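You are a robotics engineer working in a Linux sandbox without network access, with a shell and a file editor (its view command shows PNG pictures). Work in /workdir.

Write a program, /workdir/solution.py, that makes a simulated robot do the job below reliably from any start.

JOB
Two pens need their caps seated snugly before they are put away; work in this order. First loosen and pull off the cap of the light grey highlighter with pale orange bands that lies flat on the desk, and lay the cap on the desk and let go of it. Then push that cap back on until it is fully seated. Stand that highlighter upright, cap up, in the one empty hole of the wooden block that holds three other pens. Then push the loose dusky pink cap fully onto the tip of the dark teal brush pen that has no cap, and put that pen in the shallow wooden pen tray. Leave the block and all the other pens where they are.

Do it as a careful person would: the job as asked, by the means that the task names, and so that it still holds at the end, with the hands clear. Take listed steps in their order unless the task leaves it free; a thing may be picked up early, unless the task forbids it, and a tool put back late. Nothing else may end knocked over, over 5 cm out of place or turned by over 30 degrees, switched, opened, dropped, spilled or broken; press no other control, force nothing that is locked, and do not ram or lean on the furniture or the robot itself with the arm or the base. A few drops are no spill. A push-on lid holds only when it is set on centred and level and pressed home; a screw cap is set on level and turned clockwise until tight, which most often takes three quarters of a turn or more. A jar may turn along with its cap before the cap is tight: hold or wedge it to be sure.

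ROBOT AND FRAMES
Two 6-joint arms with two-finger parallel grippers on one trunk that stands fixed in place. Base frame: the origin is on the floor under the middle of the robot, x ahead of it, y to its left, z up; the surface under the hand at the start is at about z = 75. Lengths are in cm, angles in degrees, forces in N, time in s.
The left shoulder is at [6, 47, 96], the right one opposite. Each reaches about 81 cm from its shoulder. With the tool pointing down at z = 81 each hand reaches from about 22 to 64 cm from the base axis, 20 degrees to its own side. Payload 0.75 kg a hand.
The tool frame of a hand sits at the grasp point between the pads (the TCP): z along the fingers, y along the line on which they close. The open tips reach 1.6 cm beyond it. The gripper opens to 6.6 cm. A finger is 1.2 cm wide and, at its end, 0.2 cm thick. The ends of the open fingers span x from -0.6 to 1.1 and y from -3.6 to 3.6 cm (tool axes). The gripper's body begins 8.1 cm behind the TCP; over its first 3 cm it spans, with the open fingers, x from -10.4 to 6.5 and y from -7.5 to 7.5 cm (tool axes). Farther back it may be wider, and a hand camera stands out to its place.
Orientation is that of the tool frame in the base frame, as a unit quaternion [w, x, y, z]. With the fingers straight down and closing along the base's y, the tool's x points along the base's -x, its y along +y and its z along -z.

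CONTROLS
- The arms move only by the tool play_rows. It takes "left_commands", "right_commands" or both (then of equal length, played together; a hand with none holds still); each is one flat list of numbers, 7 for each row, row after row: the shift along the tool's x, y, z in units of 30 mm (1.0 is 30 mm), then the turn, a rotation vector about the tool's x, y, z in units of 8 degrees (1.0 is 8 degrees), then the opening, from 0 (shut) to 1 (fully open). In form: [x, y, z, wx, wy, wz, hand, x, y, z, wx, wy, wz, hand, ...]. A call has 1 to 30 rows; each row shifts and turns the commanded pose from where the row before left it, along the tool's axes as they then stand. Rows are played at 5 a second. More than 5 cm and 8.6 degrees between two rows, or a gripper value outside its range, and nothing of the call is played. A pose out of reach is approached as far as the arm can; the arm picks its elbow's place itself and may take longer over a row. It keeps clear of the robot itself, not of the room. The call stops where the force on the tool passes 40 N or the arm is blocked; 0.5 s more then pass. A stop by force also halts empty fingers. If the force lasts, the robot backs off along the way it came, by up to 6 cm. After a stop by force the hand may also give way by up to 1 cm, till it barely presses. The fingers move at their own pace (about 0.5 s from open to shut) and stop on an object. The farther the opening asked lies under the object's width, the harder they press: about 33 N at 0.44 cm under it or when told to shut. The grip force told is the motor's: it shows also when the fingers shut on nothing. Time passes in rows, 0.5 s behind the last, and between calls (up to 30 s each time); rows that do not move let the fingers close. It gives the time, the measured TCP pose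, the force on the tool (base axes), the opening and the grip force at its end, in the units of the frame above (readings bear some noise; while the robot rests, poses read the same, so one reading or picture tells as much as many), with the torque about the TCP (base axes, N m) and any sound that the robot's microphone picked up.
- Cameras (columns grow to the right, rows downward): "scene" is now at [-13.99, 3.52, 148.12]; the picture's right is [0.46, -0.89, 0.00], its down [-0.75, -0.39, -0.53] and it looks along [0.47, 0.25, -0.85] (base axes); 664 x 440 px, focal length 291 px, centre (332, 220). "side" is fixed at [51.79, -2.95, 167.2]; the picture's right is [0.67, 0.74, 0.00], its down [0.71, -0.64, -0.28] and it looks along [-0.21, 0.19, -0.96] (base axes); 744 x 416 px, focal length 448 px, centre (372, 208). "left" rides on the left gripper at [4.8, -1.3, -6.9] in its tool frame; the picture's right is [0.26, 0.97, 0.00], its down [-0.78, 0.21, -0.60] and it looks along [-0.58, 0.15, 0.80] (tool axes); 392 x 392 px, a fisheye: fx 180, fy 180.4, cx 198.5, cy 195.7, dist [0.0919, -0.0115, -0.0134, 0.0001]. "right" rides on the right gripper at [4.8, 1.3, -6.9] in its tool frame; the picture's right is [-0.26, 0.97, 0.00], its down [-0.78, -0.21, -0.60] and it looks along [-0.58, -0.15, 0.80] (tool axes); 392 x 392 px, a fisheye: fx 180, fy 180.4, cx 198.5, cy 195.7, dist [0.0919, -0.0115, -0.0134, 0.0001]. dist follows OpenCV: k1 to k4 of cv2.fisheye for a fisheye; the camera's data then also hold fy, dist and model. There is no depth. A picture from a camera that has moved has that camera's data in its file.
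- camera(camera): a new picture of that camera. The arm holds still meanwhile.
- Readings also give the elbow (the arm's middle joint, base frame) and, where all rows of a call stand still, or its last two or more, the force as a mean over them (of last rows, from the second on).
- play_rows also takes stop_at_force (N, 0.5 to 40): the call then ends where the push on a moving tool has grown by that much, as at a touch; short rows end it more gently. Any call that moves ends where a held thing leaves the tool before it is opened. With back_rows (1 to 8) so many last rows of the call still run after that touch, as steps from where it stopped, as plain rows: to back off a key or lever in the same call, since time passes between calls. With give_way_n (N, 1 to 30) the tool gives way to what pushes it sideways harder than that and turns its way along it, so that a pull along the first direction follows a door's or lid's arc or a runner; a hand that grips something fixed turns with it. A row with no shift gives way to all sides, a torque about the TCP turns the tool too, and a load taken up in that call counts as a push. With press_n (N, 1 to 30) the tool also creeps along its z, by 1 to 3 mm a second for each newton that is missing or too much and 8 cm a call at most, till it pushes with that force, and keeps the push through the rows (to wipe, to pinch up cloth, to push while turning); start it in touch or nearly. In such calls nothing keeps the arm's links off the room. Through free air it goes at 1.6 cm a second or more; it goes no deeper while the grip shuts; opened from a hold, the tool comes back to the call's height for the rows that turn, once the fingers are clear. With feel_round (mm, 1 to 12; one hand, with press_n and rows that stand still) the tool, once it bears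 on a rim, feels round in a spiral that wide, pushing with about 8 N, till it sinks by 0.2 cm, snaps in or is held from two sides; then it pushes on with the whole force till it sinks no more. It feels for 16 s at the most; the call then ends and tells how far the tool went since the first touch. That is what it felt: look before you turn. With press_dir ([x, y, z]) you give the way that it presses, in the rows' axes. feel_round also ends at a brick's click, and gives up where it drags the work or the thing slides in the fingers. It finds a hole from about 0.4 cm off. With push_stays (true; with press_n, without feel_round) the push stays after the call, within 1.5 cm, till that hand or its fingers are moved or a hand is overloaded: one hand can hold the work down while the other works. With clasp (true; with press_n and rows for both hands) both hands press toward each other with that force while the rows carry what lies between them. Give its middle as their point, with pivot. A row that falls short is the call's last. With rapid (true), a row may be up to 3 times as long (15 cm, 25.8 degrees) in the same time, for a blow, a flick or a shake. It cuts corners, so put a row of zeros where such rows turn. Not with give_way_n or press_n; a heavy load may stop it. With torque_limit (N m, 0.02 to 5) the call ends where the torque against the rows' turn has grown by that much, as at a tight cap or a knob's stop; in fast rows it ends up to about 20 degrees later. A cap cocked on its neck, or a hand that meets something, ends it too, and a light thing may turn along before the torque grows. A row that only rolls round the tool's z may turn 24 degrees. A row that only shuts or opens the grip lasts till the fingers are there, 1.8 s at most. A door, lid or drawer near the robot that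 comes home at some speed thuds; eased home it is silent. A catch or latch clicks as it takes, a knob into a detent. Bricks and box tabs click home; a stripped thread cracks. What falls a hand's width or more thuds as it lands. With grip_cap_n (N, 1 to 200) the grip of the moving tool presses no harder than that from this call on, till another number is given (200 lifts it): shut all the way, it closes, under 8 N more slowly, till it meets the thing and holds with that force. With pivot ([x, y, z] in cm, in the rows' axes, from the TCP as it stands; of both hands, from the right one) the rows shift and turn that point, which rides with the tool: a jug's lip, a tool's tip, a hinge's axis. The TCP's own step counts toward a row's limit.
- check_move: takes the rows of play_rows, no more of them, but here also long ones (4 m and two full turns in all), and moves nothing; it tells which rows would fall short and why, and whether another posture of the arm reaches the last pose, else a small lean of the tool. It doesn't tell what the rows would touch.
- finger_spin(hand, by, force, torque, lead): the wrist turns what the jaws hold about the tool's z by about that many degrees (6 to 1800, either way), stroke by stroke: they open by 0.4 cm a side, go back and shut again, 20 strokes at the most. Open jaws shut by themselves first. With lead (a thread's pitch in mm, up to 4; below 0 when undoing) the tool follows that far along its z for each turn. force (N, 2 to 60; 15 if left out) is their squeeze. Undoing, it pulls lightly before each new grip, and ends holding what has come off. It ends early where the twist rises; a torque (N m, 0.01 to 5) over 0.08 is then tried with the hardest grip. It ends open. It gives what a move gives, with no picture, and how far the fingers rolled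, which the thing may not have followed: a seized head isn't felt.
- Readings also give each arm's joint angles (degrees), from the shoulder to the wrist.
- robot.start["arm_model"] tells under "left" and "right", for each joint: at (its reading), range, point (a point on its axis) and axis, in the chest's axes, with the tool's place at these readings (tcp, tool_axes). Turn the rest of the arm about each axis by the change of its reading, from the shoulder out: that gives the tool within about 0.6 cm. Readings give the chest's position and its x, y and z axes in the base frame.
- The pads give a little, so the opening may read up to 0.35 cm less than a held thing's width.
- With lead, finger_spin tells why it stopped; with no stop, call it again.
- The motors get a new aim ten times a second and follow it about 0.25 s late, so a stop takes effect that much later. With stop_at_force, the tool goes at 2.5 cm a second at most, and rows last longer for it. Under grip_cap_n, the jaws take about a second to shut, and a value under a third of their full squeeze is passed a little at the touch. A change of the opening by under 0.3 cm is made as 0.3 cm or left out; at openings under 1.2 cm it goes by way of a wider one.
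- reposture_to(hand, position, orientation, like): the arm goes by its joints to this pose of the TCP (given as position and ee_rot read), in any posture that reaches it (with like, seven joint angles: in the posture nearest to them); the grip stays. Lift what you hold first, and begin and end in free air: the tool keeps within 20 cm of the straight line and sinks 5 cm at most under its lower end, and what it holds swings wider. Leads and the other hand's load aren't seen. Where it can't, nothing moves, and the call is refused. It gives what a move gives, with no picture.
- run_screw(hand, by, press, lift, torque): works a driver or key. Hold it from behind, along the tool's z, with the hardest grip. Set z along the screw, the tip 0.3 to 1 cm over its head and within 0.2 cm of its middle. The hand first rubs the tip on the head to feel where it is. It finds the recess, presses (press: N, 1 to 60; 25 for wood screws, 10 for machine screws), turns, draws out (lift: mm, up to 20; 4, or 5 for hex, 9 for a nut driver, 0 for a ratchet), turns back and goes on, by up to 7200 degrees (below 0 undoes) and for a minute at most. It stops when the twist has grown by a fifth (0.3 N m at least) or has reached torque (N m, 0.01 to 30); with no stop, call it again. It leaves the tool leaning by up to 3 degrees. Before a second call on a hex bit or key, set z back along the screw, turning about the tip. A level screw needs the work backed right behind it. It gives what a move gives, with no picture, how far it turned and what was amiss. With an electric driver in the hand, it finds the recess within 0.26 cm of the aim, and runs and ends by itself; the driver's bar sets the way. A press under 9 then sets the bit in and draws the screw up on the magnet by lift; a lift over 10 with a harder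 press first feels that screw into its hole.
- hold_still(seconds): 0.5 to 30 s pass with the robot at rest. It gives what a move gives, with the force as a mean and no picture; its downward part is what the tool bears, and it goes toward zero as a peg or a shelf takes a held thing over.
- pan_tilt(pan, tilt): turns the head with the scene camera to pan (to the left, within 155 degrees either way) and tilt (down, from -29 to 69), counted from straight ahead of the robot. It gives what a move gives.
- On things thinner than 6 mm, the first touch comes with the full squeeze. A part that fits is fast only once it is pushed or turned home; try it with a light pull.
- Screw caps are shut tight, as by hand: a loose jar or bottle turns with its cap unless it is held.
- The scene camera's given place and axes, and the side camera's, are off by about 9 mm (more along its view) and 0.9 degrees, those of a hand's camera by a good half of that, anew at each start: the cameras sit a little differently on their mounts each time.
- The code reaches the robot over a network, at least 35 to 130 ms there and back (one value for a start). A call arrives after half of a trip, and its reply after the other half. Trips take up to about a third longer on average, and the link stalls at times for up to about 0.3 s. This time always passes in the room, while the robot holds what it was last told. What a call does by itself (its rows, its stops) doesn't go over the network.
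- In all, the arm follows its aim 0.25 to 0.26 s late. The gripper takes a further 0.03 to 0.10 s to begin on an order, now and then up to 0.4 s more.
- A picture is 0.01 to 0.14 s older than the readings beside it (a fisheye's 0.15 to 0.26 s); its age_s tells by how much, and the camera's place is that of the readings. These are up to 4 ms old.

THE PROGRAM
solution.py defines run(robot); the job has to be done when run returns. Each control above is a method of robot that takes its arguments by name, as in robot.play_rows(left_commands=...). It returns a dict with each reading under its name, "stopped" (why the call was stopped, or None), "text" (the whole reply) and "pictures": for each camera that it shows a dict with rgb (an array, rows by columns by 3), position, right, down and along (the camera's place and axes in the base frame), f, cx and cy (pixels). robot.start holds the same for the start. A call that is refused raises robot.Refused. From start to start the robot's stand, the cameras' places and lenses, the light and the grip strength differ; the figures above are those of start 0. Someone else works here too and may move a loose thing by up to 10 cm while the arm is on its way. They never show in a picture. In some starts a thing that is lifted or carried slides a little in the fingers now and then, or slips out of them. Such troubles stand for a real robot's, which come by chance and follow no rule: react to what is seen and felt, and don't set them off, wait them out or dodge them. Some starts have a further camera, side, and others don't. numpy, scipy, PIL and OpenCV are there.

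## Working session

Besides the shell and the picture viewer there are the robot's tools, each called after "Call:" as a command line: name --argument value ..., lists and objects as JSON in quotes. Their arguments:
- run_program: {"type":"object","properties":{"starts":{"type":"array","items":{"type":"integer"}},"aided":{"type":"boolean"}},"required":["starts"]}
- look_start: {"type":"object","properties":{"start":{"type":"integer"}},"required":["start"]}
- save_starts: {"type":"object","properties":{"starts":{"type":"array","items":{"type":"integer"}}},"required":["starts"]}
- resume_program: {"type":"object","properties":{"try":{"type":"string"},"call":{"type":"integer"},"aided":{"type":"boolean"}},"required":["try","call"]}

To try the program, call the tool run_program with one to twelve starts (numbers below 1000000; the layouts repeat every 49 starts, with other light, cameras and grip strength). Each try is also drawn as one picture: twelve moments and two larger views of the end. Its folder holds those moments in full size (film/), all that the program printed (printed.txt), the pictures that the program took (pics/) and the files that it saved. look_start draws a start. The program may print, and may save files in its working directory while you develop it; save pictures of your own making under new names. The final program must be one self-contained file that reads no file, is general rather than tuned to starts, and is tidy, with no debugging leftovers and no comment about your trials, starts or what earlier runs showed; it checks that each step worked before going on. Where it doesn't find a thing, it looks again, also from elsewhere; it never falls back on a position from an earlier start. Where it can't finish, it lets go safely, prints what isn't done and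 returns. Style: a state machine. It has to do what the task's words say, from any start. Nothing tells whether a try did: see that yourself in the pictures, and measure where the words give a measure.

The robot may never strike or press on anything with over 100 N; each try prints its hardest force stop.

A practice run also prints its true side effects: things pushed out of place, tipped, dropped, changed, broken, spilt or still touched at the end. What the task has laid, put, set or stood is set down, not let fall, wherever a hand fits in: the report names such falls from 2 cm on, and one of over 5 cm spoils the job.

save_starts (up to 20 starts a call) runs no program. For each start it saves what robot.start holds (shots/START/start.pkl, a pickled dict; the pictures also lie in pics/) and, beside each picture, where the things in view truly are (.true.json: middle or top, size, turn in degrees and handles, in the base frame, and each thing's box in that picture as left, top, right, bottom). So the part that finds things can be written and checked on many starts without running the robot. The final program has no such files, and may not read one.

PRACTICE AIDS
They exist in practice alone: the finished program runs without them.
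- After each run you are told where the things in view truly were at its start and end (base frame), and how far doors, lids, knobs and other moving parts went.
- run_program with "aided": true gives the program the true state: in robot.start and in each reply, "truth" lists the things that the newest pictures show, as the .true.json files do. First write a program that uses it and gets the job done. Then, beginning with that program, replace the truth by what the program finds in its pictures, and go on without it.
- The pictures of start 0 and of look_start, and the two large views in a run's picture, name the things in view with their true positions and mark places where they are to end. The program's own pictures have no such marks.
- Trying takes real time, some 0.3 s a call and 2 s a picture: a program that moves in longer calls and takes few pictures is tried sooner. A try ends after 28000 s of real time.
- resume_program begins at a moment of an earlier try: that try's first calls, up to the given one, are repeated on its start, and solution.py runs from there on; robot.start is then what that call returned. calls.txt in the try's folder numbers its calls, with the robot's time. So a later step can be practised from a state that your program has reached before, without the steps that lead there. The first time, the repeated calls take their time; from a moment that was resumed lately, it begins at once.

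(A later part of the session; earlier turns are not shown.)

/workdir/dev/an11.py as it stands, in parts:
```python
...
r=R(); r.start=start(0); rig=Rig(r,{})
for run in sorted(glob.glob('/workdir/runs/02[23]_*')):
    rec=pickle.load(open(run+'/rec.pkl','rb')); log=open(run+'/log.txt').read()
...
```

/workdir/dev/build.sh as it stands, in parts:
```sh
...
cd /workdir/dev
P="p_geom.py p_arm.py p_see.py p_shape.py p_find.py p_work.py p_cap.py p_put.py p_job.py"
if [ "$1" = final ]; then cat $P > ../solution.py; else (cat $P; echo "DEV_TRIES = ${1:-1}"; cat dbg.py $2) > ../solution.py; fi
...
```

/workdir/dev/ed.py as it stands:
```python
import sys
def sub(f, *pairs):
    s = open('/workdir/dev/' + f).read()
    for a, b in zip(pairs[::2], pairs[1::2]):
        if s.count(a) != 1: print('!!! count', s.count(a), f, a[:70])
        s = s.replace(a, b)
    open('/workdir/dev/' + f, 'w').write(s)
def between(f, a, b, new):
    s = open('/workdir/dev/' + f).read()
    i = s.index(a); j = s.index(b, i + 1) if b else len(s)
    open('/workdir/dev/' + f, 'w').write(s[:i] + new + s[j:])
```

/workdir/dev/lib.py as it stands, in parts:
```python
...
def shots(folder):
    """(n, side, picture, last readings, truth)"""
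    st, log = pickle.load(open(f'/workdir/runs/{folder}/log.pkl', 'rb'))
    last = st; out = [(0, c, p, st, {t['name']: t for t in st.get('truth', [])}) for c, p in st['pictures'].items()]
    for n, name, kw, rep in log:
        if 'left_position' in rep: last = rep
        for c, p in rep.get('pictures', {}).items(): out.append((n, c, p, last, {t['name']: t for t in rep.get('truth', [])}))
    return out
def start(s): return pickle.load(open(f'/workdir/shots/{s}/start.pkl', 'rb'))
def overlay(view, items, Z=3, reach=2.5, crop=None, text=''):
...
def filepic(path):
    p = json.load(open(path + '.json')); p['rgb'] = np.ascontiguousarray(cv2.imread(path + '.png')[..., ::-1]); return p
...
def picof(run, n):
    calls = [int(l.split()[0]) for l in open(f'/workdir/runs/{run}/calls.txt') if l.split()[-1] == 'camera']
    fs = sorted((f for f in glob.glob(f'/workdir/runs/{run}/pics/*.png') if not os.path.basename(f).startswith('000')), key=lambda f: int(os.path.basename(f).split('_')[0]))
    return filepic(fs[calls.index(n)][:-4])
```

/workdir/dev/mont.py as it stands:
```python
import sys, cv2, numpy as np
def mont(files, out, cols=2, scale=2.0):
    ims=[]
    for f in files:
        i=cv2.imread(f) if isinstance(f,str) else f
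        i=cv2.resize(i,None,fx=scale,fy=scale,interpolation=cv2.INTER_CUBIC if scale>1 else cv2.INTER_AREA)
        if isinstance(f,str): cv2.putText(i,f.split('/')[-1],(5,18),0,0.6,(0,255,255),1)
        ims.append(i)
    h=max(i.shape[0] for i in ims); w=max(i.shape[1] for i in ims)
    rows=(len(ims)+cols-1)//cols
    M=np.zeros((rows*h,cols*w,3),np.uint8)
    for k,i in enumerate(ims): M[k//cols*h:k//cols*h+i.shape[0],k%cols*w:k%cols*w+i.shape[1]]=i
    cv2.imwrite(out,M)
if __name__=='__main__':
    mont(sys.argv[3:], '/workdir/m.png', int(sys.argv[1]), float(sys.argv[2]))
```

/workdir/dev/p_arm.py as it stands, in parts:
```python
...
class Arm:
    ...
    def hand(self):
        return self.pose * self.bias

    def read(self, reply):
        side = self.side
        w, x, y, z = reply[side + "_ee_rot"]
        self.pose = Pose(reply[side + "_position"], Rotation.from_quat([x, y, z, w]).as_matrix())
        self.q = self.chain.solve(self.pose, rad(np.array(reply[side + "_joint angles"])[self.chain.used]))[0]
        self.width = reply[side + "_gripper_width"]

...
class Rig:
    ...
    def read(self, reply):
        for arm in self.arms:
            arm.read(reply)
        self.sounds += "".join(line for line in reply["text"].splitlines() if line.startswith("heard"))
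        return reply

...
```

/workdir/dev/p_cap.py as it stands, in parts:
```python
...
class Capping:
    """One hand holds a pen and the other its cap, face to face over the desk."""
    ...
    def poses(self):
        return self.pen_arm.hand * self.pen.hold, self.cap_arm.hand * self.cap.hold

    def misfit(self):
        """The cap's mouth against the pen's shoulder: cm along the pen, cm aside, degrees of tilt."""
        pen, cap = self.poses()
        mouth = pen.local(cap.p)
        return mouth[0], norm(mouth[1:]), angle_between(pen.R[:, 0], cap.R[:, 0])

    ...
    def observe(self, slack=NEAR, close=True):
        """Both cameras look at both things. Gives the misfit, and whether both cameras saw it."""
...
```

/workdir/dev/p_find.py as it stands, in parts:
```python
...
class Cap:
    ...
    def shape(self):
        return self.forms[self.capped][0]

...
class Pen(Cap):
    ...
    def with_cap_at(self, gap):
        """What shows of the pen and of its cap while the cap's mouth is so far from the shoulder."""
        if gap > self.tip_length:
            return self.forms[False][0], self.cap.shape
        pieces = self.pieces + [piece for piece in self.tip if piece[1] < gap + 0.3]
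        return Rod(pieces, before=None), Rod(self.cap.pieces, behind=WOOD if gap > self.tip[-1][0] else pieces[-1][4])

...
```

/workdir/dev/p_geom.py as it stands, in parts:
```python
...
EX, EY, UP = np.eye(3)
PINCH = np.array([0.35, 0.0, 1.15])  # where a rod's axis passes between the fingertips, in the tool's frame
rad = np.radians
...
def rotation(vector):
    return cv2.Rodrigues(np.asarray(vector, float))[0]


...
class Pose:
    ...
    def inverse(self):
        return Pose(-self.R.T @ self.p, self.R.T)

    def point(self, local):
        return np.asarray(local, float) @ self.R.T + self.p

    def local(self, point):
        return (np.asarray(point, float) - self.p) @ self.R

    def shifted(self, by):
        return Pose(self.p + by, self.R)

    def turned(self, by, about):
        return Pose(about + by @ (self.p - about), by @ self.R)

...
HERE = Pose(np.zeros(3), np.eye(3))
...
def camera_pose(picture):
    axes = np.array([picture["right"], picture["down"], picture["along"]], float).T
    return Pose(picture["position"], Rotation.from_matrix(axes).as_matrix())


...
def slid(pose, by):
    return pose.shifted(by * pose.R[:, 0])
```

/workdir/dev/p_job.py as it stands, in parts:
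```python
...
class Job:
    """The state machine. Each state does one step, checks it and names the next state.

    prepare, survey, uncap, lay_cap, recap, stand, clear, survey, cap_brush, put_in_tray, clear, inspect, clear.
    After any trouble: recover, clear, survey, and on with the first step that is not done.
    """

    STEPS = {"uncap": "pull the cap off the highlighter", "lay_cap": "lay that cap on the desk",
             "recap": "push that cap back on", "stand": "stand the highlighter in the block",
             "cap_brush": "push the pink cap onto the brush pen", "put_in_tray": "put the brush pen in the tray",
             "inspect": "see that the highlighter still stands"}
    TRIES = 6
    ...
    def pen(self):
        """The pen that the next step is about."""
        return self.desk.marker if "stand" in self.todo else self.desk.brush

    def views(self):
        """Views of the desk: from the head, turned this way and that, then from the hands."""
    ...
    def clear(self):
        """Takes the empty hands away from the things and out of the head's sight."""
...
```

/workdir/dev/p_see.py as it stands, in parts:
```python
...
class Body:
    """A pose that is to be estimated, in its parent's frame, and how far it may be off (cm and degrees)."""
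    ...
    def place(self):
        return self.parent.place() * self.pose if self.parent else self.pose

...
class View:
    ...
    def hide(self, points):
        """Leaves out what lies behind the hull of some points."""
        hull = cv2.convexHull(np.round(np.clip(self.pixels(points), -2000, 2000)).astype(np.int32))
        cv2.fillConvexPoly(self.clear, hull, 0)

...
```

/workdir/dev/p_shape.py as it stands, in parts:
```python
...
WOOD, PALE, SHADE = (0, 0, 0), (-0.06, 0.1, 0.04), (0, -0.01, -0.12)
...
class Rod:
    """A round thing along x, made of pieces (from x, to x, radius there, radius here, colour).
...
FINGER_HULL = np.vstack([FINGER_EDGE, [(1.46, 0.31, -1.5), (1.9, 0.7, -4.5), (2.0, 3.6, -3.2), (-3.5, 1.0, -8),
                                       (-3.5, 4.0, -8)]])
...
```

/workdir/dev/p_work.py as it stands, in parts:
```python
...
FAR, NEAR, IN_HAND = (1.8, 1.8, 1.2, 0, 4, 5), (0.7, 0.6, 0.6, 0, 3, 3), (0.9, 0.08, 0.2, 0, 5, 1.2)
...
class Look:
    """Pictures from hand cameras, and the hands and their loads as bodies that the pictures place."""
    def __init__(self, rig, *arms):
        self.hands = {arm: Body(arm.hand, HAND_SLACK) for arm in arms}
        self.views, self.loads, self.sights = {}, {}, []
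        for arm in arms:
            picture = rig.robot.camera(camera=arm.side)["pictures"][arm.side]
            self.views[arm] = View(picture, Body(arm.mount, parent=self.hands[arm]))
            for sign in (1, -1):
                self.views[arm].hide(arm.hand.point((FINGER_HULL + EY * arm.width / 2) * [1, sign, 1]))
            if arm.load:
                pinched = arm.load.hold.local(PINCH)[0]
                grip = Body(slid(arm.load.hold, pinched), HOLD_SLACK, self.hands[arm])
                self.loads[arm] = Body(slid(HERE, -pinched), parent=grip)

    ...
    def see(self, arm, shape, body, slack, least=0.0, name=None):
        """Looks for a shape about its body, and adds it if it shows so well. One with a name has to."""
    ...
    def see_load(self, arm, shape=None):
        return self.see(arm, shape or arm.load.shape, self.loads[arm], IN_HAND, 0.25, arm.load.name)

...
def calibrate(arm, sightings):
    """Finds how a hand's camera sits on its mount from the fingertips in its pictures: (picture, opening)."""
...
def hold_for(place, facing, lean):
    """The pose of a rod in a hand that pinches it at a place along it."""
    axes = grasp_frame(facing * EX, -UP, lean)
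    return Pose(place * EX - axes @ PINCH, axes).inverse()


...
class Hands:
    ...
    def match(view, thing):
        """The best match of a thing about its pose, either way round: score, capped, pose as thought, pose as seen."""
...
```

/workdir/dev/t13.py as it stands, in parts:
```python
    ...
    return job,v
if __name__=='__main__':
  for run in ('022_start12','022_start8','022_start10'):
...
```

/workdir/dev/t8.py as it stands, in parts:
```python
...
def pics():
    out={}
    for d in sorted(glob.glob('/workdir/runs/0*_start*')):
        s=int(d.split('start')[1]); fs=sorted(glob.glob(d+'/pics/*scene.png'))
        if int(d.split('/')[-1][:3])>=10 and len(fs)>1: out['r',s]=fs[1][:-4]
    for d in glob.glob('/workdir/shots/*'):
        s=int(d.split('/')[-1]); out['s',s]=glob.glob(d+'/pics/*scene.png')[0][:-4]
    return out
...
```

```bash
cd /workdir/dev; cat an9.py | head -20; python an9.py 023_start23 284 292 r; cd ../runs; grep -n "TROUBLE 340" -B12 023_start23/log.txt | cut -c1-200
```

```text
import pickle, sys, numpy as np
np.set_printoptions(precision=2, suppress=True, linewidth=220)
R=pickle.load(open(f'/workdir/runs/{sys.argv[1]}/rec.pkl','rb')); a,b=int(sys.argv[2]),int(sys.argv[3])
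D=np.degrees
for r in R:
    if a<=r['n']<=b and r['path'] and r['side'][0]==sys.argv[4]:
        p,free=r['path']; 
        print(r['n'], int(free), 'want', D(p[-1]-p[0]), 'err', D(r['q1']-p[-1]), 'band1', D(r['band'][:,1]), 'b2', D(r['band'][:,2]))
285 1 want [ 0.17  2.42  0.78 -1.19 -2.5   1.49] err [-0.05  0.1   0.01  0.06  0.04 -0.07] band1 [-3.23  0.25] b2 [-0.3   0.56]
287 1 want [ 0.28 -0.38  1.33 -1.15 -1.01  0.95] err [ 0.01 -0.82  0.   -0.22 -0.24  0.06] band1 [-3.22  0.19] b2 [-0.3   0.55]
288 1 want [-0.01  0.82  0.    0.22  0.24 -0.06] err [-0.01 -0.13  0.05  0.14  0.24 -0.26] band1 [-2.72  0.2 ] b2 [-0.3   0.55]
289 0 want [ 0.01  1.39 -0.16 -0.7  -1.19  1.12] err [ 0.05 -1.23  0.22  0.17  0.64 -0.3 ] band1 [-2.72  0.28] b2 [-0.3   0.55]
292 0 want [-0.   -4.81 -0.31  2.19  4.31 -3.53] err [ 0.06 -1.57 -0.28  0.51  0.75 -0.59] band1 [-2.7   0.29] b2 [-0.3   0.55]
328-  pinch brush pen left 19.2 hold at -2.20 y 0.00 deep -0.00 lean 28.0 yaw 0.0 roll 0
329-   move 328 l err [ 0.07 -0.04 -0.1 ] 0.2deg at [38.62 -6.62 78.9 ]
330-   look 329 [0.84]
331-      l w 4.51 bias [ 0.16 -0.78 -0.51] [ 1.45 -0.96 -0.53]
332-   move 332 l err [ 0.08  0.06 -0.03] 0.2deg at [38.59 -6.58 76.77]
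333-   look 333 [0.83]
334-      l w 2.81 bias [ 0.2  -1.01 -0.47] [ 1.61 -0.71 -0.58]
335-   move 334 l err [ 0.09 -0.08  0.07] 0.4deg at [38.57 -6.75 76.57]
336-   move 335 l err [ 0.15 -0.18  0.64] 0.5deg at [38.64 -6.84 76.04]
337-   move 338 l err [-0.03 -0.04 -0.04] 0.3deg at [38.82 -6.45 80.45]
338-   look 339 [0.69]
339-      l w 0.89 bias [ 0.2  -1.01 -0.47] [ 1.61 -0.71 -0.58] hold at -1.77 y -0.02 deep 0.18 lean 25.9 yaw -0.4 true [35.6, -5.2, 80.0] y63.0 t90
340:  TROUBLE 340 the left arm cannot make room
```

```bash
cd /workdir/runs; awk '/^== recap/{n++} n==1' 023_start24/log.txt | awk '/^== stand/{exit} {print}' | grep -v "cannot reach" | cut -c1-200 | sed -n '30,100p' | grep -v "look "
```

```text
  MISFIT [3.36 1.09 0.61 1.  ] true gap 3.51
   move 107 l err [0.07 0.05 0.03] 0.2deg at [33.96 -3.24 83.4 ]
      r w 0.97 bias [-0.26 -0.29  0.09] [ 0.34 -0.45  0.84] hold at -3.52 y -0.05 deep 0.52 lean 29.3 yaw 0.1 true [37.3, -11.4, 83.7] y19.0 t95
      l w 1.01 bias [-0.34 -0.28  0.1 ] [ 1.02 -1.56 -0.28] hold at 2.36 y 0.01 deep -0.26 lean 18.5 yaw 0.4 true [34.1, -3.3, 83.4] y37.0 t88
  MISFIT [3.11 0.15 2.11 1.  ] true gap 3.09
   move 112 l err [-0.09  0.06 -0.07] 0.4deg at [33.75 -3.26 83.29]
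      r w 0.97 bias [-0.22 -0.28  0.09] [ 0.43 -0.24  0.62] hold at -3.53 y -0.06 deep 0.53 lean 29.4 yaw 0.1 true [37.3, -11.4, 83.7] y19.0 t95
      l w 1.01 bias [-0.31 -0.26  0.11] [ 1.03 -1.26 -0.35] hold at 2.37 y 0.01 deep -0.28 lean 17.2 yaw 0.5 true [33.9, -3.4, 83.3] y49.0 t86
  MISFIT [3.06 0.09 1.53 1.  ] true gap 3.08
   move 117 l err [-0.   -0.04  0.08] 0.0deg at [34.24 -4.43 83.51]
      r w 0.97 bias [-0.2  -0.3  -0.02] [ 0.94  0.9  -0.34] hold at -3.55 y -0.06 deep 0.58 lean 30.4 yaw -0.1 true [37.3, -11.4, 83.7] y19.0 t95
      l w 1.01 bias [-0.36 -0.17  0.15] [ 1.18 -0.03 -0.96] hold at 2.42 y 0.02 deep -0.34 lean 16.7 yaw 0.6 true [34.4, -4.6, 83.4] y55.0 t85
  MISFIT [1.77 0.04 3.07 1.  ] true gap 1.77
   move 121 l err [0.03 0.   0.01] 0.2deg at [34.13 -4.36 83.56]
      r w 0.97 bias [-0.16 -0.31 -0.06] [ 1.13  1.16 -0.73] hold at -3.56 y -0.06 deep 0.61 lean 30.5 yaw -0.1 true [37.3, -11.4, 83.7] y19.0 t95
      l w 1.01 bias [-0.36 -0.12  0.18] [ 1.16  0.4  -0.98] hold at 2.42 y 0.02 deep -0.36 lean 16.9 yaw 0.8 true [34.3, -4.5, 83.5] y67.0 t82
  MISFIT [1.81 0.08 0.68 1.  ] true gap 1.9
   move 126 l err [-0.05  0.08 -0.08] 0.5deg at [34.52 -5.41 83.6 ]
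      r w 0.97 bias [-0.2  -0.24 -0.02] [ 1.15  0.93 -0.85] hold at -3.55 y -0.06 deep 0.60 lean 29.9 yaw -0.4 true [37.4, -11.6, 83.7] y20.0 t95
      l w 1.01 bias [-0.36 -0.15  0.09] [ 1.1   0.61 -0.81] hold at 2.37 y 0.01 deep -0.28 lean 17.7 yaw 0.8 true [34.7, -5.6, 83.6] y69.0 t82
  MISFIT [1.03 0.06 0.44 1.  ] true gap 0.96
   move 131 l err [ 0.06  0.26 -0.22] 0.4deg at [34.98 -5.98 83.46]
      r w 0.97 bias [-0.2  -0.22 -0.03] [ 1.17  0.8  -0.93] hold at -3.54 y -0.07 deep 0.60 lean 29.4 yaw -0.4 true [37.8, -12.1, 83.5] y19.0 t95
      l w 1.01 bias [-0.35 -0.14  0.07] [ 1.03  0.71 -0.64] hold at 2.37 y 0.01 deep -0.29 lean 17.4 yaw 0.9 true [35.2, -6.1, 83.4] y65.0 t83
  MISFIT [0.99 0.04 0.6  1.  ] true gap 0.91
   move 136 l err [-0.11 -0.08  0.2 ] 0.4deg at [34.7  -5.58 83.62]
      r w 0.97 bias [-0.2  -0.22 -0.03] [ 1.08  0.98 -0.77] hold at -3.54 y -0.07 deep 0.61 lean 29.7 yaw -0.5 true [37.5, -11.6, 83.6] y19.0 t95
      l w 1.01 bias [-0.35 -0.14  0.07] [ 1.1   0.57 -0.86] hold at 2.37 y 0.00 deep -0.31 lean 17.1 yaw 1.0 true [34.9, -5.7, 83.5] y62.0 t84
  MISFIT [0.85 0.04 0.97 1.  ] true gap 0.82
   move 141 l err [ 0.05  0.23 -0.11] 0.6deg at [35.07 -6.03 83.54]
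      r w 0.97 bias [-0.2  -0.22 -0.02] [ 1.21  0.72 -1.02] hold at -3.53 y -0.06 deep 0.60 lean 28.8 yaw -0.4 true [37.7, -12.0, 83.6] y19.0 t94
      l w 1.01 bias [-0.35 -0.14  0.07] [ 1.02  0.78 -0.56] hold at 2.37 y 0.01 deep -0.33 lean 16.7 yaw 1.1 true [35.3, -6.2, 83.5] y62.0 t84
  MISFIT [0.81 0.03 0.37 1.  ] true gap 0.65
   move 146 l err [-0.11 -0.07  0.18] 0.2deg at [34.78 -5.64 83.69]
      r w 0.97 bias [-0.2  -0.21 -0.03] [ 1.08  1.02 -0.78] hold at -3.53 y -0.06 deep 0.60 lean 29.2 yaw -0.4 true [37.4, -11.6, 83.6] y19.0 t94
      l w 1.01 bias [-0.35 -0.14  0.06] [ 1.11  0.61 -0.89] hold at 2.37 y 0.01 deep -0.30 lean 16.1 yaw 1.1 true [35.0, -5.8, 83.6] y63.0 t84
  MISFIT [0.75 0.05 0.78 1.  ] true gap 0.65
   move 151 l err [ 0.06  0.23 -0.06] 0.5deg at [35.1  -6.   83.63]
      r w 0.97 bias [-0.19 -0.23 -0.04] [ 1.23  1.04 -1.04] hold at -3.52 y -0.06 deep 0.61 lean 28.5 yaw -0.4 true [37.7, -12.0, 83.5] y19.0 t94
      l w 1.01 bias [-0.35 -0.13  0.08] [ 1.1   0.87 -0.8 ] hold at 2.37 y 0.01 deep -0.34 lean 14.7 yaw 1.1 true [35.3, -6.2, 83.5] y63.0 t84
  MISFIT [0.73 0.04 1.37 1.  ] true gap 0.65
   move 156 l err [-0.17 -0.05  0.11] 0.3deg at [34.74 -5.59 83.73]
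      r w 0.97 bias [-0.17 -0.23 -0.01] [ 1.38  1.   -1.24] hold at -3.52 y -0.06 deep 0.58 lean 28.2 yaw -0.4 true [37.4, -11.6, 83.6] y20.0 t93
      l w 1.01 bias [-0.32 -0.14  0.08] [ 1.11  1.1  -0.71] hold at 2.38 y 0.02 deep -0.38 lean 14.3 yaw 1.0 true [34.9, -5.8, 83.6] y65.0 t83
  MISFIT [0.71 0.05 1.72 1.  ] true gap 0.69
   move 161 l err [ 0.08  0.25 -0.09] 0.5deg at [35.05 -5.92 83.67]
      r w 0.97 bias [-0.17 -0.18 -0.03] [ 1.24  1.17 -1.01] hold at -3.52 y -0.06 deep 0.60 lean 28.5 yaw -0.5 true [37.6, -11.9, 83.5] y20.0 t94
      l w 1.01 bias [-0.32 -0.11  0.04] [ 1.15  0.97 -0.88] hold at 2.36 y 0.01 deep -0.40 lean 14.7 yaw 0.8 true [35.2, -6.1, 83.5] y66.0 t83
  MISFIT [0.73 0.06 1.49 1.  ] true gap 0.65
   move 166 l err [-0.11 -0.01  0.24] 0.1deg at [34.76 -5.46 83.81]
      r w 0.97 bias [-0.16 -0.23 -0.  ] [ 1.59  0.9  -1.3 ] hold at -3.51 y -0.05 deep 0.57 lean 27.8 yaw -0.3 true [37.3, -11.5, 83.6] y19.0 t93
      l w 1.01 bias [-0.31 -0.15  0.09] [ 1.24  1.21 -0.55] hold at 2.40 y 0.03 deep -0.42 lean 12.1 yaw 0.5 true [34.9, -5.6, 83.7] y60.0 t84
  MISFIT [0.68 0.08 3.37 1.  ] true gap 0.75
  !! 175 play_rows None ['heard: snap']
      r w 0.97 bias [-0.2  -0.15  0.07] [ 1.56  0.86 -1.25] hold at -3.46 y -0.05 deep 0.56 lean 25.9 yaw 0.2 true [36.8, -10.8, 83.8] y19.0 t92
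      l w 1.01 bias [-0.29 -0.2  -0.01] [ 1.28  1.3  -0.59] hold at 1.47 y 0.02 deep -0.34 lean 12.5 yaw 0.2 true [34.8, -5.6, 83.7] y7.0 t92
  MISFIT [0.04 0.04 5.88 1.  ] true gap -0.05
```

```bash
cd /workdir/runs; grep -E "^==|^ +[lr] w .*hold|pinch" 023_start24/log.txt | head -34 | sed -e 's/bias.*hold/hold/' | cut -c1-170; python ../dev/mont.py 2 0.9 023_start24/look_114_l.jpg 023_start24/look_114_r.jpg
```

```text
== prepare call 0 t 0.0 cpu 0
== survey call 4 t 10.6 cpu 1
== uncap call 6 t 12.3 cpu 8
  pinch highlighter right 14.8 hold at -3.50 y 0.00 deep -0.00 lean 28.0 yaw 0.0 roll 10
      r w 1.01 hold at -3.48 y -0.02 deep 0.29 lean 28.6 yaw 0.1 true [54.4, -3.0, 80.0] y-90.0 t90
      r w 0.97 hold at -3.49 y -0.01 deep 0.34 lean 28.2 yaw 0.3 true [35.6, -17.8, 83.3] y-2.0 t93
      r w 0.97 hold at -3.49 y -0.02 deep 0.37 lean 28.1 yaw 0.4 true [35.6, -17.8, 83.3] y-2.0 t93
      r w 0.97 hold at -3.50 y -0.03 deep 0.39 lean 27.9 yaw 0.4 true [35.6, -17.8, 83.3] y-2.0 t93
      r w 0.97 hold at -3.50 y -0.03 deep 0.42 lean 27.3 yaw 0.6 true [35.6, -17.8, 83.4] y-2.0 t93
      r w 0.97 hold at -3.49 y -0.04 deep 0.43 lean 25.2 yaw 1.0 true [35.5, -17.8, 83.3] y-2.0 t93
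      l w 1.01 hold at 1.96 y 0.03 deep -0.11 lean 28.1 yaw 0.1 true [35.4, -7.3, 83.0] y-1.0 t93
== lay_cap call 58 t 125.1 cpu 12
== recap call 76 t 176.9 cpu 12
  pinch highlighter's cap left 20.0 hold at 2.10 y 0.00 deep -0.00 lean 28.0 yaw 0.0 roll 0
      l w 1.04 hold at 2.26 y -0.05 deep 0.00 lean 26.7 yaw -0.3 true [36.1, -5.7, 80.6] y179.0 t91
      r w 0.97 hold at -3.50 y -0.03 deep 0.40 lean 25.9 yaw 0.7 true [37.3, -11.4, 83.8] y19.0 t95
      l w 1.01 hold at 2.31 y -0.03 deep -0.19 lean 24.5 yaw -0.2 true [32.3, -1.7, 85.8] y35.0 t88
      r w 0.97 hold at -3.51 y -0.04 deep 0.48 lean 28.9 yaw 0.2 true [37.3, -11.4, 83.8] y19.0 t95
      l w 1.01 hold at 2.36 y -0.00 deep -0.26 lean 19.7 yaw 0.2 true [33.3, -3.2, 84.2] y34.0 t89
      r w 0.97 hold at -3.52 y -0.05 deep 0.52 lean 29.3 yaw 0.1 true [37.3, -11.4, 83.7] y19.0 t95
      l w 1.01 hold at 2.36 y 0.01 deep -0.26 lean 18.5 yaw 0.4 true [34.1, -3.3, 83.4] y37.0 t88
      r w 0.97 hold at -3.53 y -0.06 deep 0.53 lean 29.4 yaw 0.1 true [37.3, -11.4, 83.7] y19.0 t95
      l w 1.01 hold at 2.37 y 0.01 deep -0.28 lean 17.2 yaw 0.5 true [33.9, -3.4, 83.3] y49.0 t86
      r w 0.97 hold at -3.55 y -0.06 deep 0.58 lean 30.4 yaw -0.1 true [37.3, -11.4, 83.7] y19.0 t95
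      l w 1.01 hold at 2.42 y 0.02 deep -0.34 lean 16.7 yaw 0.6 true [34.4, -4.6, 83.4] y55.0 t85
      r w 0.97 hold at -3.56 y -0.06 deep 0.61 lean 30.5 yaw -0.1 true [37.3, -11.4, 83.7] y19.0 t95
      l w 1.01 hold at 2.42 y 0.02 deep -0.36 lean 16.9 yaw 0.8 true [34.3, -4.5, 83.5] y67.0 t82
      r w 0.97 hold at -3.55 y -0.06 deep 0.60 lean 29.9 yaw -0.4 true [37.4, -11.6, 83.7] y20.0 t95
      l w 1.01 hold at 2.37 y 0.01 deep -0.28 lean 17.7 yaw 0.8 true [34.7, -5.6, 83.6] y69.0 t82
      r w 0.97 hold at -3.54 y -0.07 deep 0.60 lean 29.4 yaw -0.4 true [37.8, -12.1, 83.5] y19.0 t95
      l w 1.01 hold at 2.37 y 0.01 deep -0.29 lean 17.4 yaw 0.9 true [35.2, -6.1, 83.4] y65.0 t83
      r w 0.97 hold at -3.54 y -0.07 deep 0.61 lean 29.7 yaw -0.5 true [37.5, -11.6, 83.6] y19.0 t95
      l w 1.01 hold at 2.37 y 0.00 deep -0.31 lean 17.1 yaw 1.0 true [34.9, -5.7, 83.5] y62.0 t84
      r w 0.97 hold at -3.53 y -0.06 deep 0.60 lean 28.8 yaw -0.4 true [37.7, -12.0, 83.6] y19.0 t94
```

View /workdir/m.png

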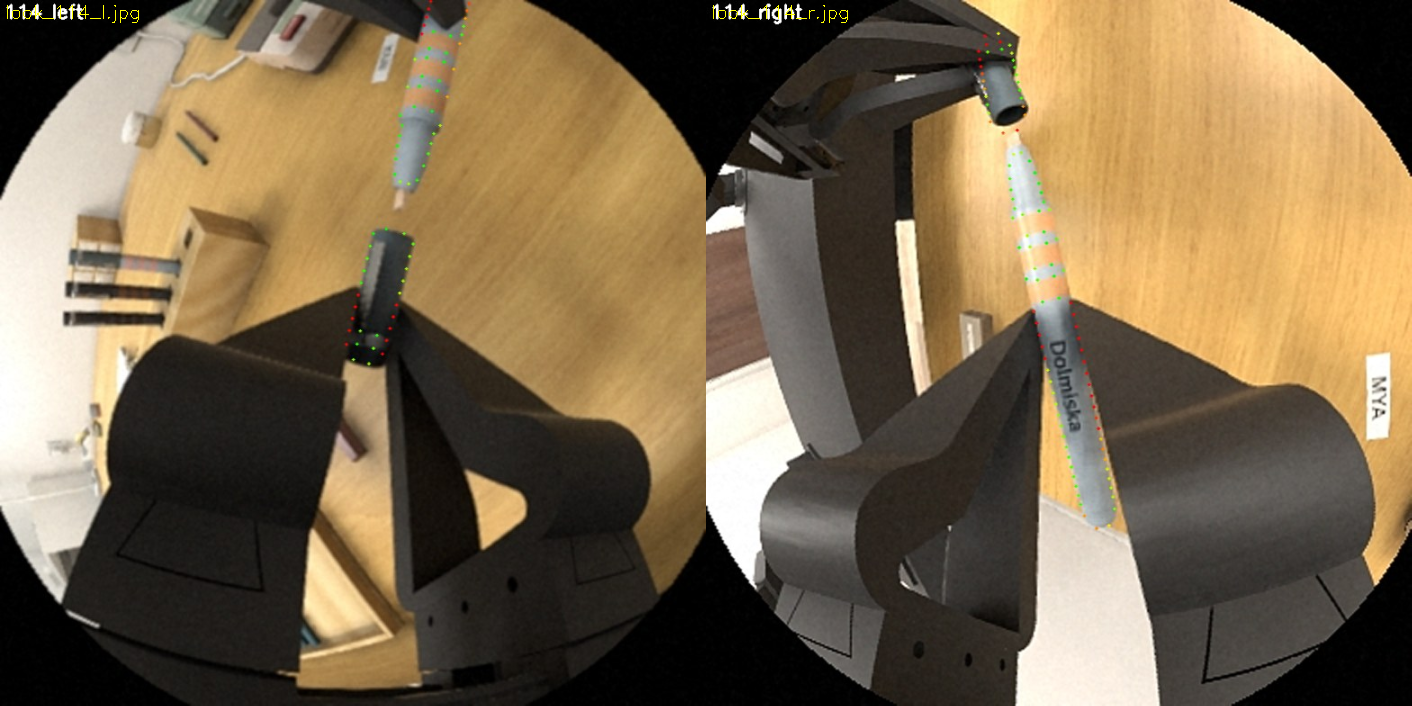

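```bash
cd /workdir/dev; cat > rp.py <<'E'
from lib import *
import re
NUM=r'-?\d+\.?\d*'
def nums(s): return [float(x) for x in re.findall(NUM,s)]
class Fake:
    Refused=Exception
    def __init__(s): s.pics={}
    def camera(s,camera): return {'pictures':{camera:s.pics[camera]}}
def pictures(run):
    calls=[int(l.split()[0]) for l in open(f'{run}/calls.txt') if l.split()[-1]=='camera']
    fs=sorted((f for f in glob.glob(f'{run}/pics/*.png') if not os.path.basename(f).startswith('000')), key=lambda f:int(os.path.basename(f).split('_')[0]))
    return {n:f[:-4] for n,f in zip(calls,fs)}
def parse(run):
    """sequences: pen name, holds at pinch, looks"""
    L=open(run+'/log.txt').read().split('\n'); seqs=[]; first={}; pend=None; cur=None; state=None; i=0
    for i,l in enumerate(L):
        if l.startswith('=='): state=l.split()[1]; cur=None
        if l.startswith('  pinch'): pend=l.split(' hold')[0].split()[-1][0]
        m=re.match(r' +([lr]) w (\S+) bias.*hold at (\S+) y (\S+) deep (\S+) lean (\S+) yaw (\S+)',l)
        if m and pend==m[1]: first[pend]=[float(x) for x in m.groups()[2:]]; pend=None
        if l.startswith('  meeting') and state in ('recap','cap_brush'): cur=dict(run=run,state=state,first=dict(first),looks=[]); seqs.append(cur)
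        if 'heard: snap' in l: cur=None
        if l.startswith('  MISFIT') and cur is not None:
            n=int(L[i-3].split()[1]); arms={}
            for k in (i-2,i-1):
                m=re.match(r' +([lr]) w (\S+) bias.*true \[(.*)\] y(\S+) t(\S+)',L[k])
                if m: arms[m[1]]=dict(w=float(m[2]),c=nums(m[3]),t=float(m[5]))
            if len(arms)==2: cur['looks'].append(dict(n=n,arms=arms,gap=nums(l)[-1],old=nums(l)[:3]))
    return [s for s in seqs if s['looks']]
def mkhold(at,y,deep,lean,yaw,facing):
    h=hold_for(at,facing,lean); h=h.turned(rotation(h.R[:,2]*rad(yaw)*np.sign(np.cross(h.R[:,2],h.R[:,0])[1])),PINCH)
    return h.shifted(-h.R[:,1]*y-h.R[:,2]*deep)
_M={}
def job_for(run):
    r=Fake(); r.start=dict(start(0)); job=Job(r); P=pictures(run)
    for arm in job.rig.arms:
        arm.nominal=arm.mount
        if (run,arm.side) not in _M:
            n=min(n for n,f in P.items() if f.endswith(arm.side))
            calibrate(arm,[(filepic(f'{run}/pics/000_{arm.side}'),6.6),(filepic(P[n]),6.6)]); _M[run,arm.side]=arm.mount
        arm.mount=_M[run,arm.side]
    return job,r,P
def replay(seq):
    job,r,P=job_for(seq['run']); pen=job.desk.marker if seq['state']=='recap' else job.desk.brush; pen.capped=False
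    pa=job.right if pen is job.desk.marker else job.left; c=Capping(job.hands,pen,pa); out=[]
    for arm,th,f in ((pa,pen,1),(c.cap_arm,pen.cap,-1)):
        th.hold=mkhold(*seq['first'][arm.side[0]],f); th.taken=th.hold; arm.load=th
    for k,lk in enumerate(seq['looks']):
        for n in (lk['n']-1,lk['n']):
            side=P[n].split('_')[-1]; r.pics[side]=filepic(P[n]); arm=getattr(job,side); arm.pose=camera_pose(r.pics[side])*arm.nominal.inverse(); arm.width=lk['arms'][side[0]]['w']
        try: g,a,t,b=c.observe(*((FAR,False) if k==0 else ()))
        except Trouble as e: out.append(None); continue
        p,q=c.poses(); el=lambda p:np.degrees(np.arcsin(p.R[2,0]))
        A,B=lk['arms'][pa.side[0]],lk['arms'][c.cap_arm.side[0]]
        # height of the cap's mouth over the pen's axis, true and estimated
        ep,ec=rad(90-A['t']),rad(90-B['t']); tz=(B['c'][2]-np.sin(ec)*pen.cap.shape.centre[0])-(A['c'][2]+np.sin(ep)*(lk['gap']-pen.shape.centre[0]))
        out.append((g-lk['gap'],(el(q)-el(p))-(A['t']-B['t']),(q.p[2]-p.point(g*EX)[2])-tz,b,a,g))
    return out
def report(pattern='/workdir/runs/02[23]_*',verbose=True):
    from multiprocessing import Pool
    seqs=[s for run in sorted(glob.glob(pattern)) for s in parse(run)]
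    with Pool(min(os.cpu_count(),6)) as pool: R=pool.map(replay,seqs)
    for st in ('recap','cap_brush'):
        E=[]
        for s,o in zip(seqs,R):
            if s['state']!=st: continue
            if verbose: print(s['run'][-9:],st[:3],' '.join('--' if x is None else f'{x[1]:.0f}{"" if x[3] else "*"}' for x in o))
            E+=[np.r_[x[:3],1/len(o)] for x in o[2:] if x]
        E=np.array(E); w=E[:,3]; print(st,'gap,tilt,z mean',np.average(E[:,:3],0,w),'rms',np.sqrt(np.average(E[:,:3]**2,0,w)),'max',np.abs(E[:,:3]).max(0),'fails',sum(x is None for s,o in zip(seqs,R) if s['state']==st for x in o))
if __name__=='__main__': report()
E
nproc; time python rp.py
```

```text
2multiprocessing.pool.RemoteTraceback: 
"""
Traceback (most recent call last):
  File "/workdir/dev/rp.py", line 47, in replay
    th.hold=mkhold(*seq['first'][arm.side[0]],f); th.taken=th.hold; arm.load=th
                    ~~~~~~~~~~~~^^^^^^^^^^^^^
KeyError: 'r'
"""

The above exception was the direct cause of the following exception:

Traceback (most recent call last):
  File "/workdir/dev/rp.py", line 70, in <module>
    if __name__=='__main__': report()
                             ~~~~~~^^
  File "/workdir/dev/rp.py", line 62, in report
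    with Pool(min(os.cpu_count(),6)) as pool: R=pool.map(replay,seqs)
                                                ~~~~~~~~^^^^^^^^^^^^^
KeyError: 'r'

real	0m1.926s
user	0m3.316s
sys	0m0.162s
```

```bash
cd /workdir/dev; sed -i "s/pend=l.split(' hold')\[0\].split()\[-1\]\[0\]/pend=l.split(' hold')[0].split()[-2][0]/" rp.py; export OMP_NUM_THREADS=1 OPENBLAS_NUM_THREADS=1; time python rp.py
```

```text
2_start10 rec -4* -2 -2 -2 -2
start1037 rec -1* 2 2 2 1 0
2_start12 rec -2* -2 -2 -2 -3
2_start13 rec -4* -1 0 -0 -1 -1
_start777 rec -0* -4 -6 -7 -7 -8
22_start8 rec 1* 1 1 3 1 1
3_start14 rec -2* -2 -2 -3 -3 -3
3_start15 rec -3* -4 -5 -5 -6 -6 -5
3_start17 rec -2* -3 -5 -5 -7 -10 -12 -12 -11 -13 -12 -10 -9 -10 -12
3_start19 rec -1* 0 -0 -1 -0
3_start21 rec -2* 0 0 -1 -0 -1 -0 -2 0 1 -1 -0 0 2 1 1
3_start22 rec -2* -1 -1 -0 -1 -1
3_start23 rec -1* -0 -1 -1 -1 -1
3_start24 rec -6* -6 -8 -10 -13 -14 -12 -11 -11 -9 -10 -9 -9 -9 -9
recap gap,tilt,z mean [ 0.12 -3.08 -0.01] rms [0.15 5.06 0.08] max [ 0.32 13.69  0.26] fails 0
2_start10 cap -4* -1 -1 -1 -1 -1 -1
start1037 cap -4*
start1037 cap -1* -0 -1 -1 -1 -0 -1
2_start12 cap -7* -1 0 -0 -0 0 0 0
2_start13 cap -- --
2_start13 cap -7* -3 -1 -1 -0 -0 -1 -1
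_start777 cap -2* -1 -1 -1 -1 -1 -1
22_start8 cap -7* -5 -5 -2 -2 0 0 -0
3_start15 cap -2* 1 1 -0 1 0 0
3_start17 cap 1* -0 -1 -0 -0 0
3_start19 cap -7* -2 0 -1 -0 -1 -1 -0 -1
3_start21 cap 5* 1 0 -0 1 1 -0
3_start22 cap -6* -4 -2 -1 -1 -1 0 -0
3_start23 cap -1* -0 -0 1 -0 1 -0 0
3_start24 cap -10* -4 -1 -1 -0 -1 -1 -0
cap_brush gap,tilt,z mean [-0.02 -0.44  0.01] rms [0.13 0.95 0.06] max [0.36 4.57 0.18] fails 2
real	0m48.268s
user	1m28.967s
sys	0m1.393s
```

```bash
cd /workdir/dev; cp p_work.py /tmp/p_work.bak; python - <<'E'
from ed import *
sub('p_work.py', '''            for sign in (1, -1):
                self.views[arm].hide(arm.hand.point((FINGER_HULL + EY * arm.width / 2) * [1, sign, 1]))
''', '''            for each, sign in product(arms, (1, -1)):
                self.views[arm].hide(each.hand.point((FINGER_HULL + EY * each.width / 2) * [1, sign, 1]))
''')
E
export OMP_NUM_THREADS=1 OPENBLAS_NUM_THREADS=1; python rp.py | grep -v " cap "
```

```text
2_start10 rec -4* -1 -1 -2 -2
start1037 rec -0* -0 -0 2 1 1
2_start12 rec -2* -1 -1 -2 -3
2_start13 rec -4* -5* -4* -5* -5 -7
_start777 rec -0* -3* -5 -7 -8 -9
22_start8 rec 1* 1 1 2 2 1
3_start14 rec -2* -3 -3 -4 -4 -3
3_start15 rec -5* -5 -6 -7 -10 -11 -10
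3_start17 rec 2* 1 -3 -4 -5 -6 -7 -9 -11 -13 -13 -9 -11 -12 -12
3_start19 rec -2* 0 0 -1 0
3_start21 rec -2* -2* -3 -3 -0 -0 -0 -1 0 1 0 0 0 1 1 0
3_start22 rec -1* -3 -4 -4 -4 -2
3_start23 rec -1* -1 -2 -1 -2 -2
3_start24 rec -6* -8* -10 -11 -12 -12 -13 -11 -12 -10 -11 -11 -11 -11 -12
recap gap,tilt,z mean [ 0.03 -3.99 -0.09] rms [0.18 5.82 0.23] max [ 0.47 12.71  1.07] fails 0
cap_brush gap,tilt,z mean [-0.02 -0.64  0.01] rms [0.12 1.23 0.07] max [0.34 4.32 0.18] fails 1
```

```bash
cd /workdir/dev; cp /tmp/p_work.bak p_work.py; cat > t14.py <<'E'
from rp import *
import rp
LOOKS=[]
_k=Look.keep
def keep(s):
    _k(s); LOOKS.append(s)
Look.keep=keep
ims=[]
for run,ks in (('023_start24',(1,4)),('023_start17',(2,6)),('022_start777',(3,))):
    LOOKS.clear(); seq=parse('/workdir/runs/'+run)[0]; seq['looks']=seq['looks'][:max(ks)+1]; o=replay(seq)
    for k in ks:
        lk=LOOKS[k]
        for S in lk.sights:
            if S.shape.back==0:
                ims.append(overlay(S.view,[(S.shape,S.body.place())],Z=5,crop=(76,96),text=f'{run} {k} {o[k][1]:.0f}'))
cv2.imwrite('/workdir/m.png',np.vstack([np.hstack(ims[0::2]),np.hstack(ims[1::2])]))
E
python t14.py
```

```text
(no output)
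```

View /workdir/m.png

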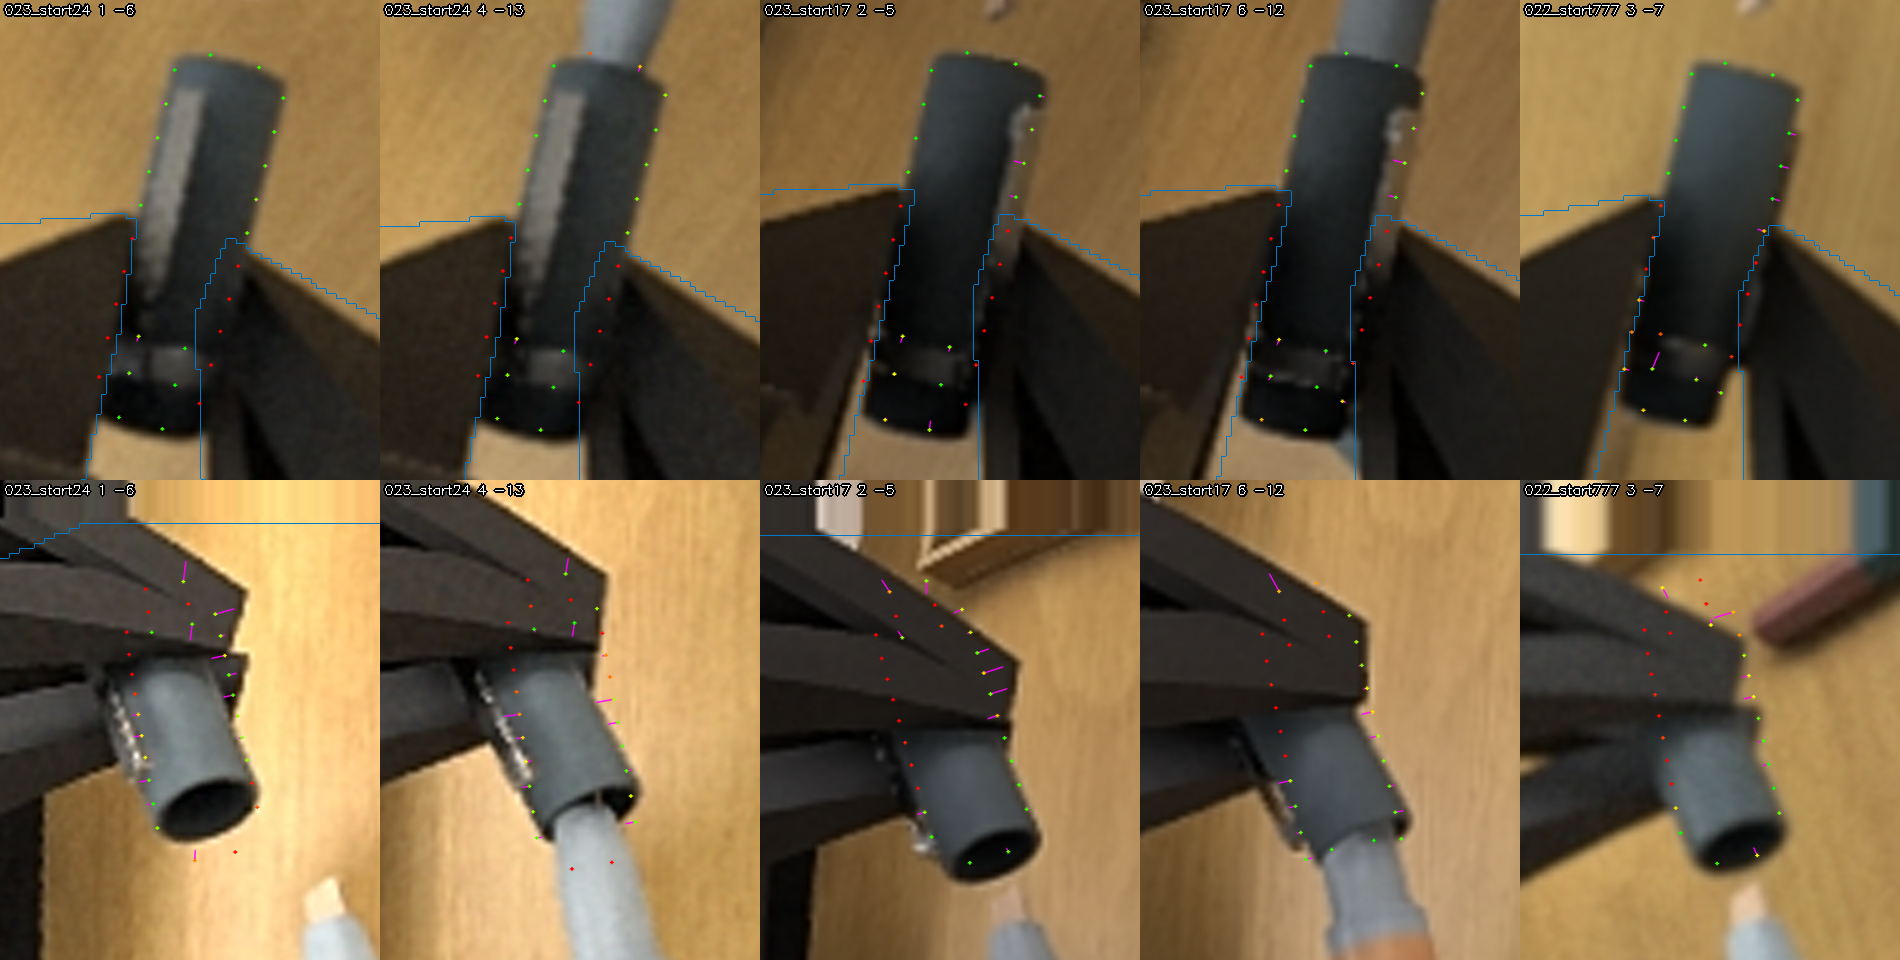

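```bash
cd /workdir/dev; grep -n "\.hold\b" p_*.py | grep "hold *=\|hold,.*= " | cut -c1-160; cat > t15.py <<'E'
import rp, lib
from rp import *
import sys
ANCH=float(os.environ.get('ANCH',0)); CUT=float(os.environ.get('CUT',0)); DEEP=float(os.environ.get('DEEP',.15))
_i=Look.__init__
def init(self,rig,*arms):
    _i(self,rig,*arms)
    if ANCH:
        for arm,b in self.loads.items():
            g=b.parent; t=arm.load.taken; g.prior=slid(t,t.local(PINCH)[0]); g.slack=Body(HERE,(0.4,0.08,DEEP,0,ANCH,1.2)).slack
Look.__init__=init
def observe(self, slack=NEAR, close=True):
    pen_arm, cap_arm = self.pen_arm, self.cap_arm
    look, (pen, cap) = Look(self.rig, pen_arm, cap_arm), self.pen.with_cap_at(self.misfit()[0])
    look.see_load(pen_arm, pen)
    look.see_load(cap_arm, cap)
    look.see(cap_arm, pen, look.loads[pen_arm], slack, 0.25, self.pen.name)
    if CUT:
        end=self.cap.hold.local(PINCH)[0]-CUT; gap=self.misfit()[0]
        cap=Rod([(p[0],min(p[1],end),*p[2:]) for p in self.cap.pieces if p[0]<end-.2], behind=WOOD if gap>self.pen.tip[-1][0] else self.pen.tip[0][4], before=None)
    b = close and look.see(pen_arm, cap, look.loads[cap_arm], slack, 0.3)
    look.keep()
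    return *self.misfit(), b
Capping.observe=observe
report(verbose=len(sys.argv)>1)
E
export OMP_NUM_THREADS=1 OPENBLAS_NUM_THREADS=1; for e in "ANCH=4" "ANCH=2" "CUT=0.7" "ANCH=4 CUT=0.7" "ANCH=2 CUT=0.7"; do echo "$e"; env $e python t15.py; done
```

```text
p_cap.py:30:        hold = self.pen.hold if arm is self.pen_arm else self.cap.hold
p_cap.py:61:        cap.hold = hold_for(cap.grasp.places[0], cap.grasp.facing, 28)
p_cap.py:77:        cap.hold = centred(arm.hand.inverse() * self.poses()[0])
p_find.py:16:        self.pose = self.hold = None
p_work.py:54:                arm.load.hold = upright(hand.pose.inverse() * self.loads[arm].place(), -UP)
p_work.py:173:        thing.hold, thing.pose = centred(arm.hand.inverse() * thing.pose, 0.1), None
ANCH=4
recap gap,tilt,z mean [ 0.15 -1.63 -0.04] rms [0.17 2.79 0.09] max [0.37 7.11 0.24] fails 0
cap_brush gap,tilt,z mean [-0.04 -0.27  0.01] rms [0.17 1.01 0.07] max [0.47 4.43 0.18] fails 2
ANCH=2
recap gap,tilt,z mean [ 0.16 -1.14 -0.04] rms [0.19 2.31 0.1 ] max [0.43 7.68 0.27] fails 0
cap_brush gap,tilt,z mean [-0.04 -0.54  0.01] rms [0.16 1.3  0.07] max [0.5  5.94 0.17] fails 1
CUT=0.7
recap gap,tilt,z mean [ 0.11 -4.09 -0.01] rms [0.13 5.03 0.08] max [ 0.28 10.14  0.25] fails 0
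cap_brush gap,tilt,z mean [-0.01 -1.18  0.02] rms [0.13 1.66 0.07] max [0.3  4.47 0.17] fails 2
ANCH=4 CUT=0.7
recap gap,tilt,z mean [ 0.15 -2.13 -0.03] rms [0.18 3.05 0.09] max [0.38 7.57 0.37] fails 0
cap_brush gap,tilt,z mean [-0.03 -1.11  0.01] rms [0.14 1.78 0.07] max [0.38 5.02 0.17] fails 2
ANCH=2 CUT=0.7
recap gap,tilt,z mean [ 0.16 -1.59 -0.04] rms [0.19 2.87 0.09] max [0.43 9.5  0.3 ] fails 0
cap_brush gap,tilt,z mean [-0.03 -1.41  0.02] rms [0.15 2.08 0.07] max [0.47 5.9  0.17] fails 1
```

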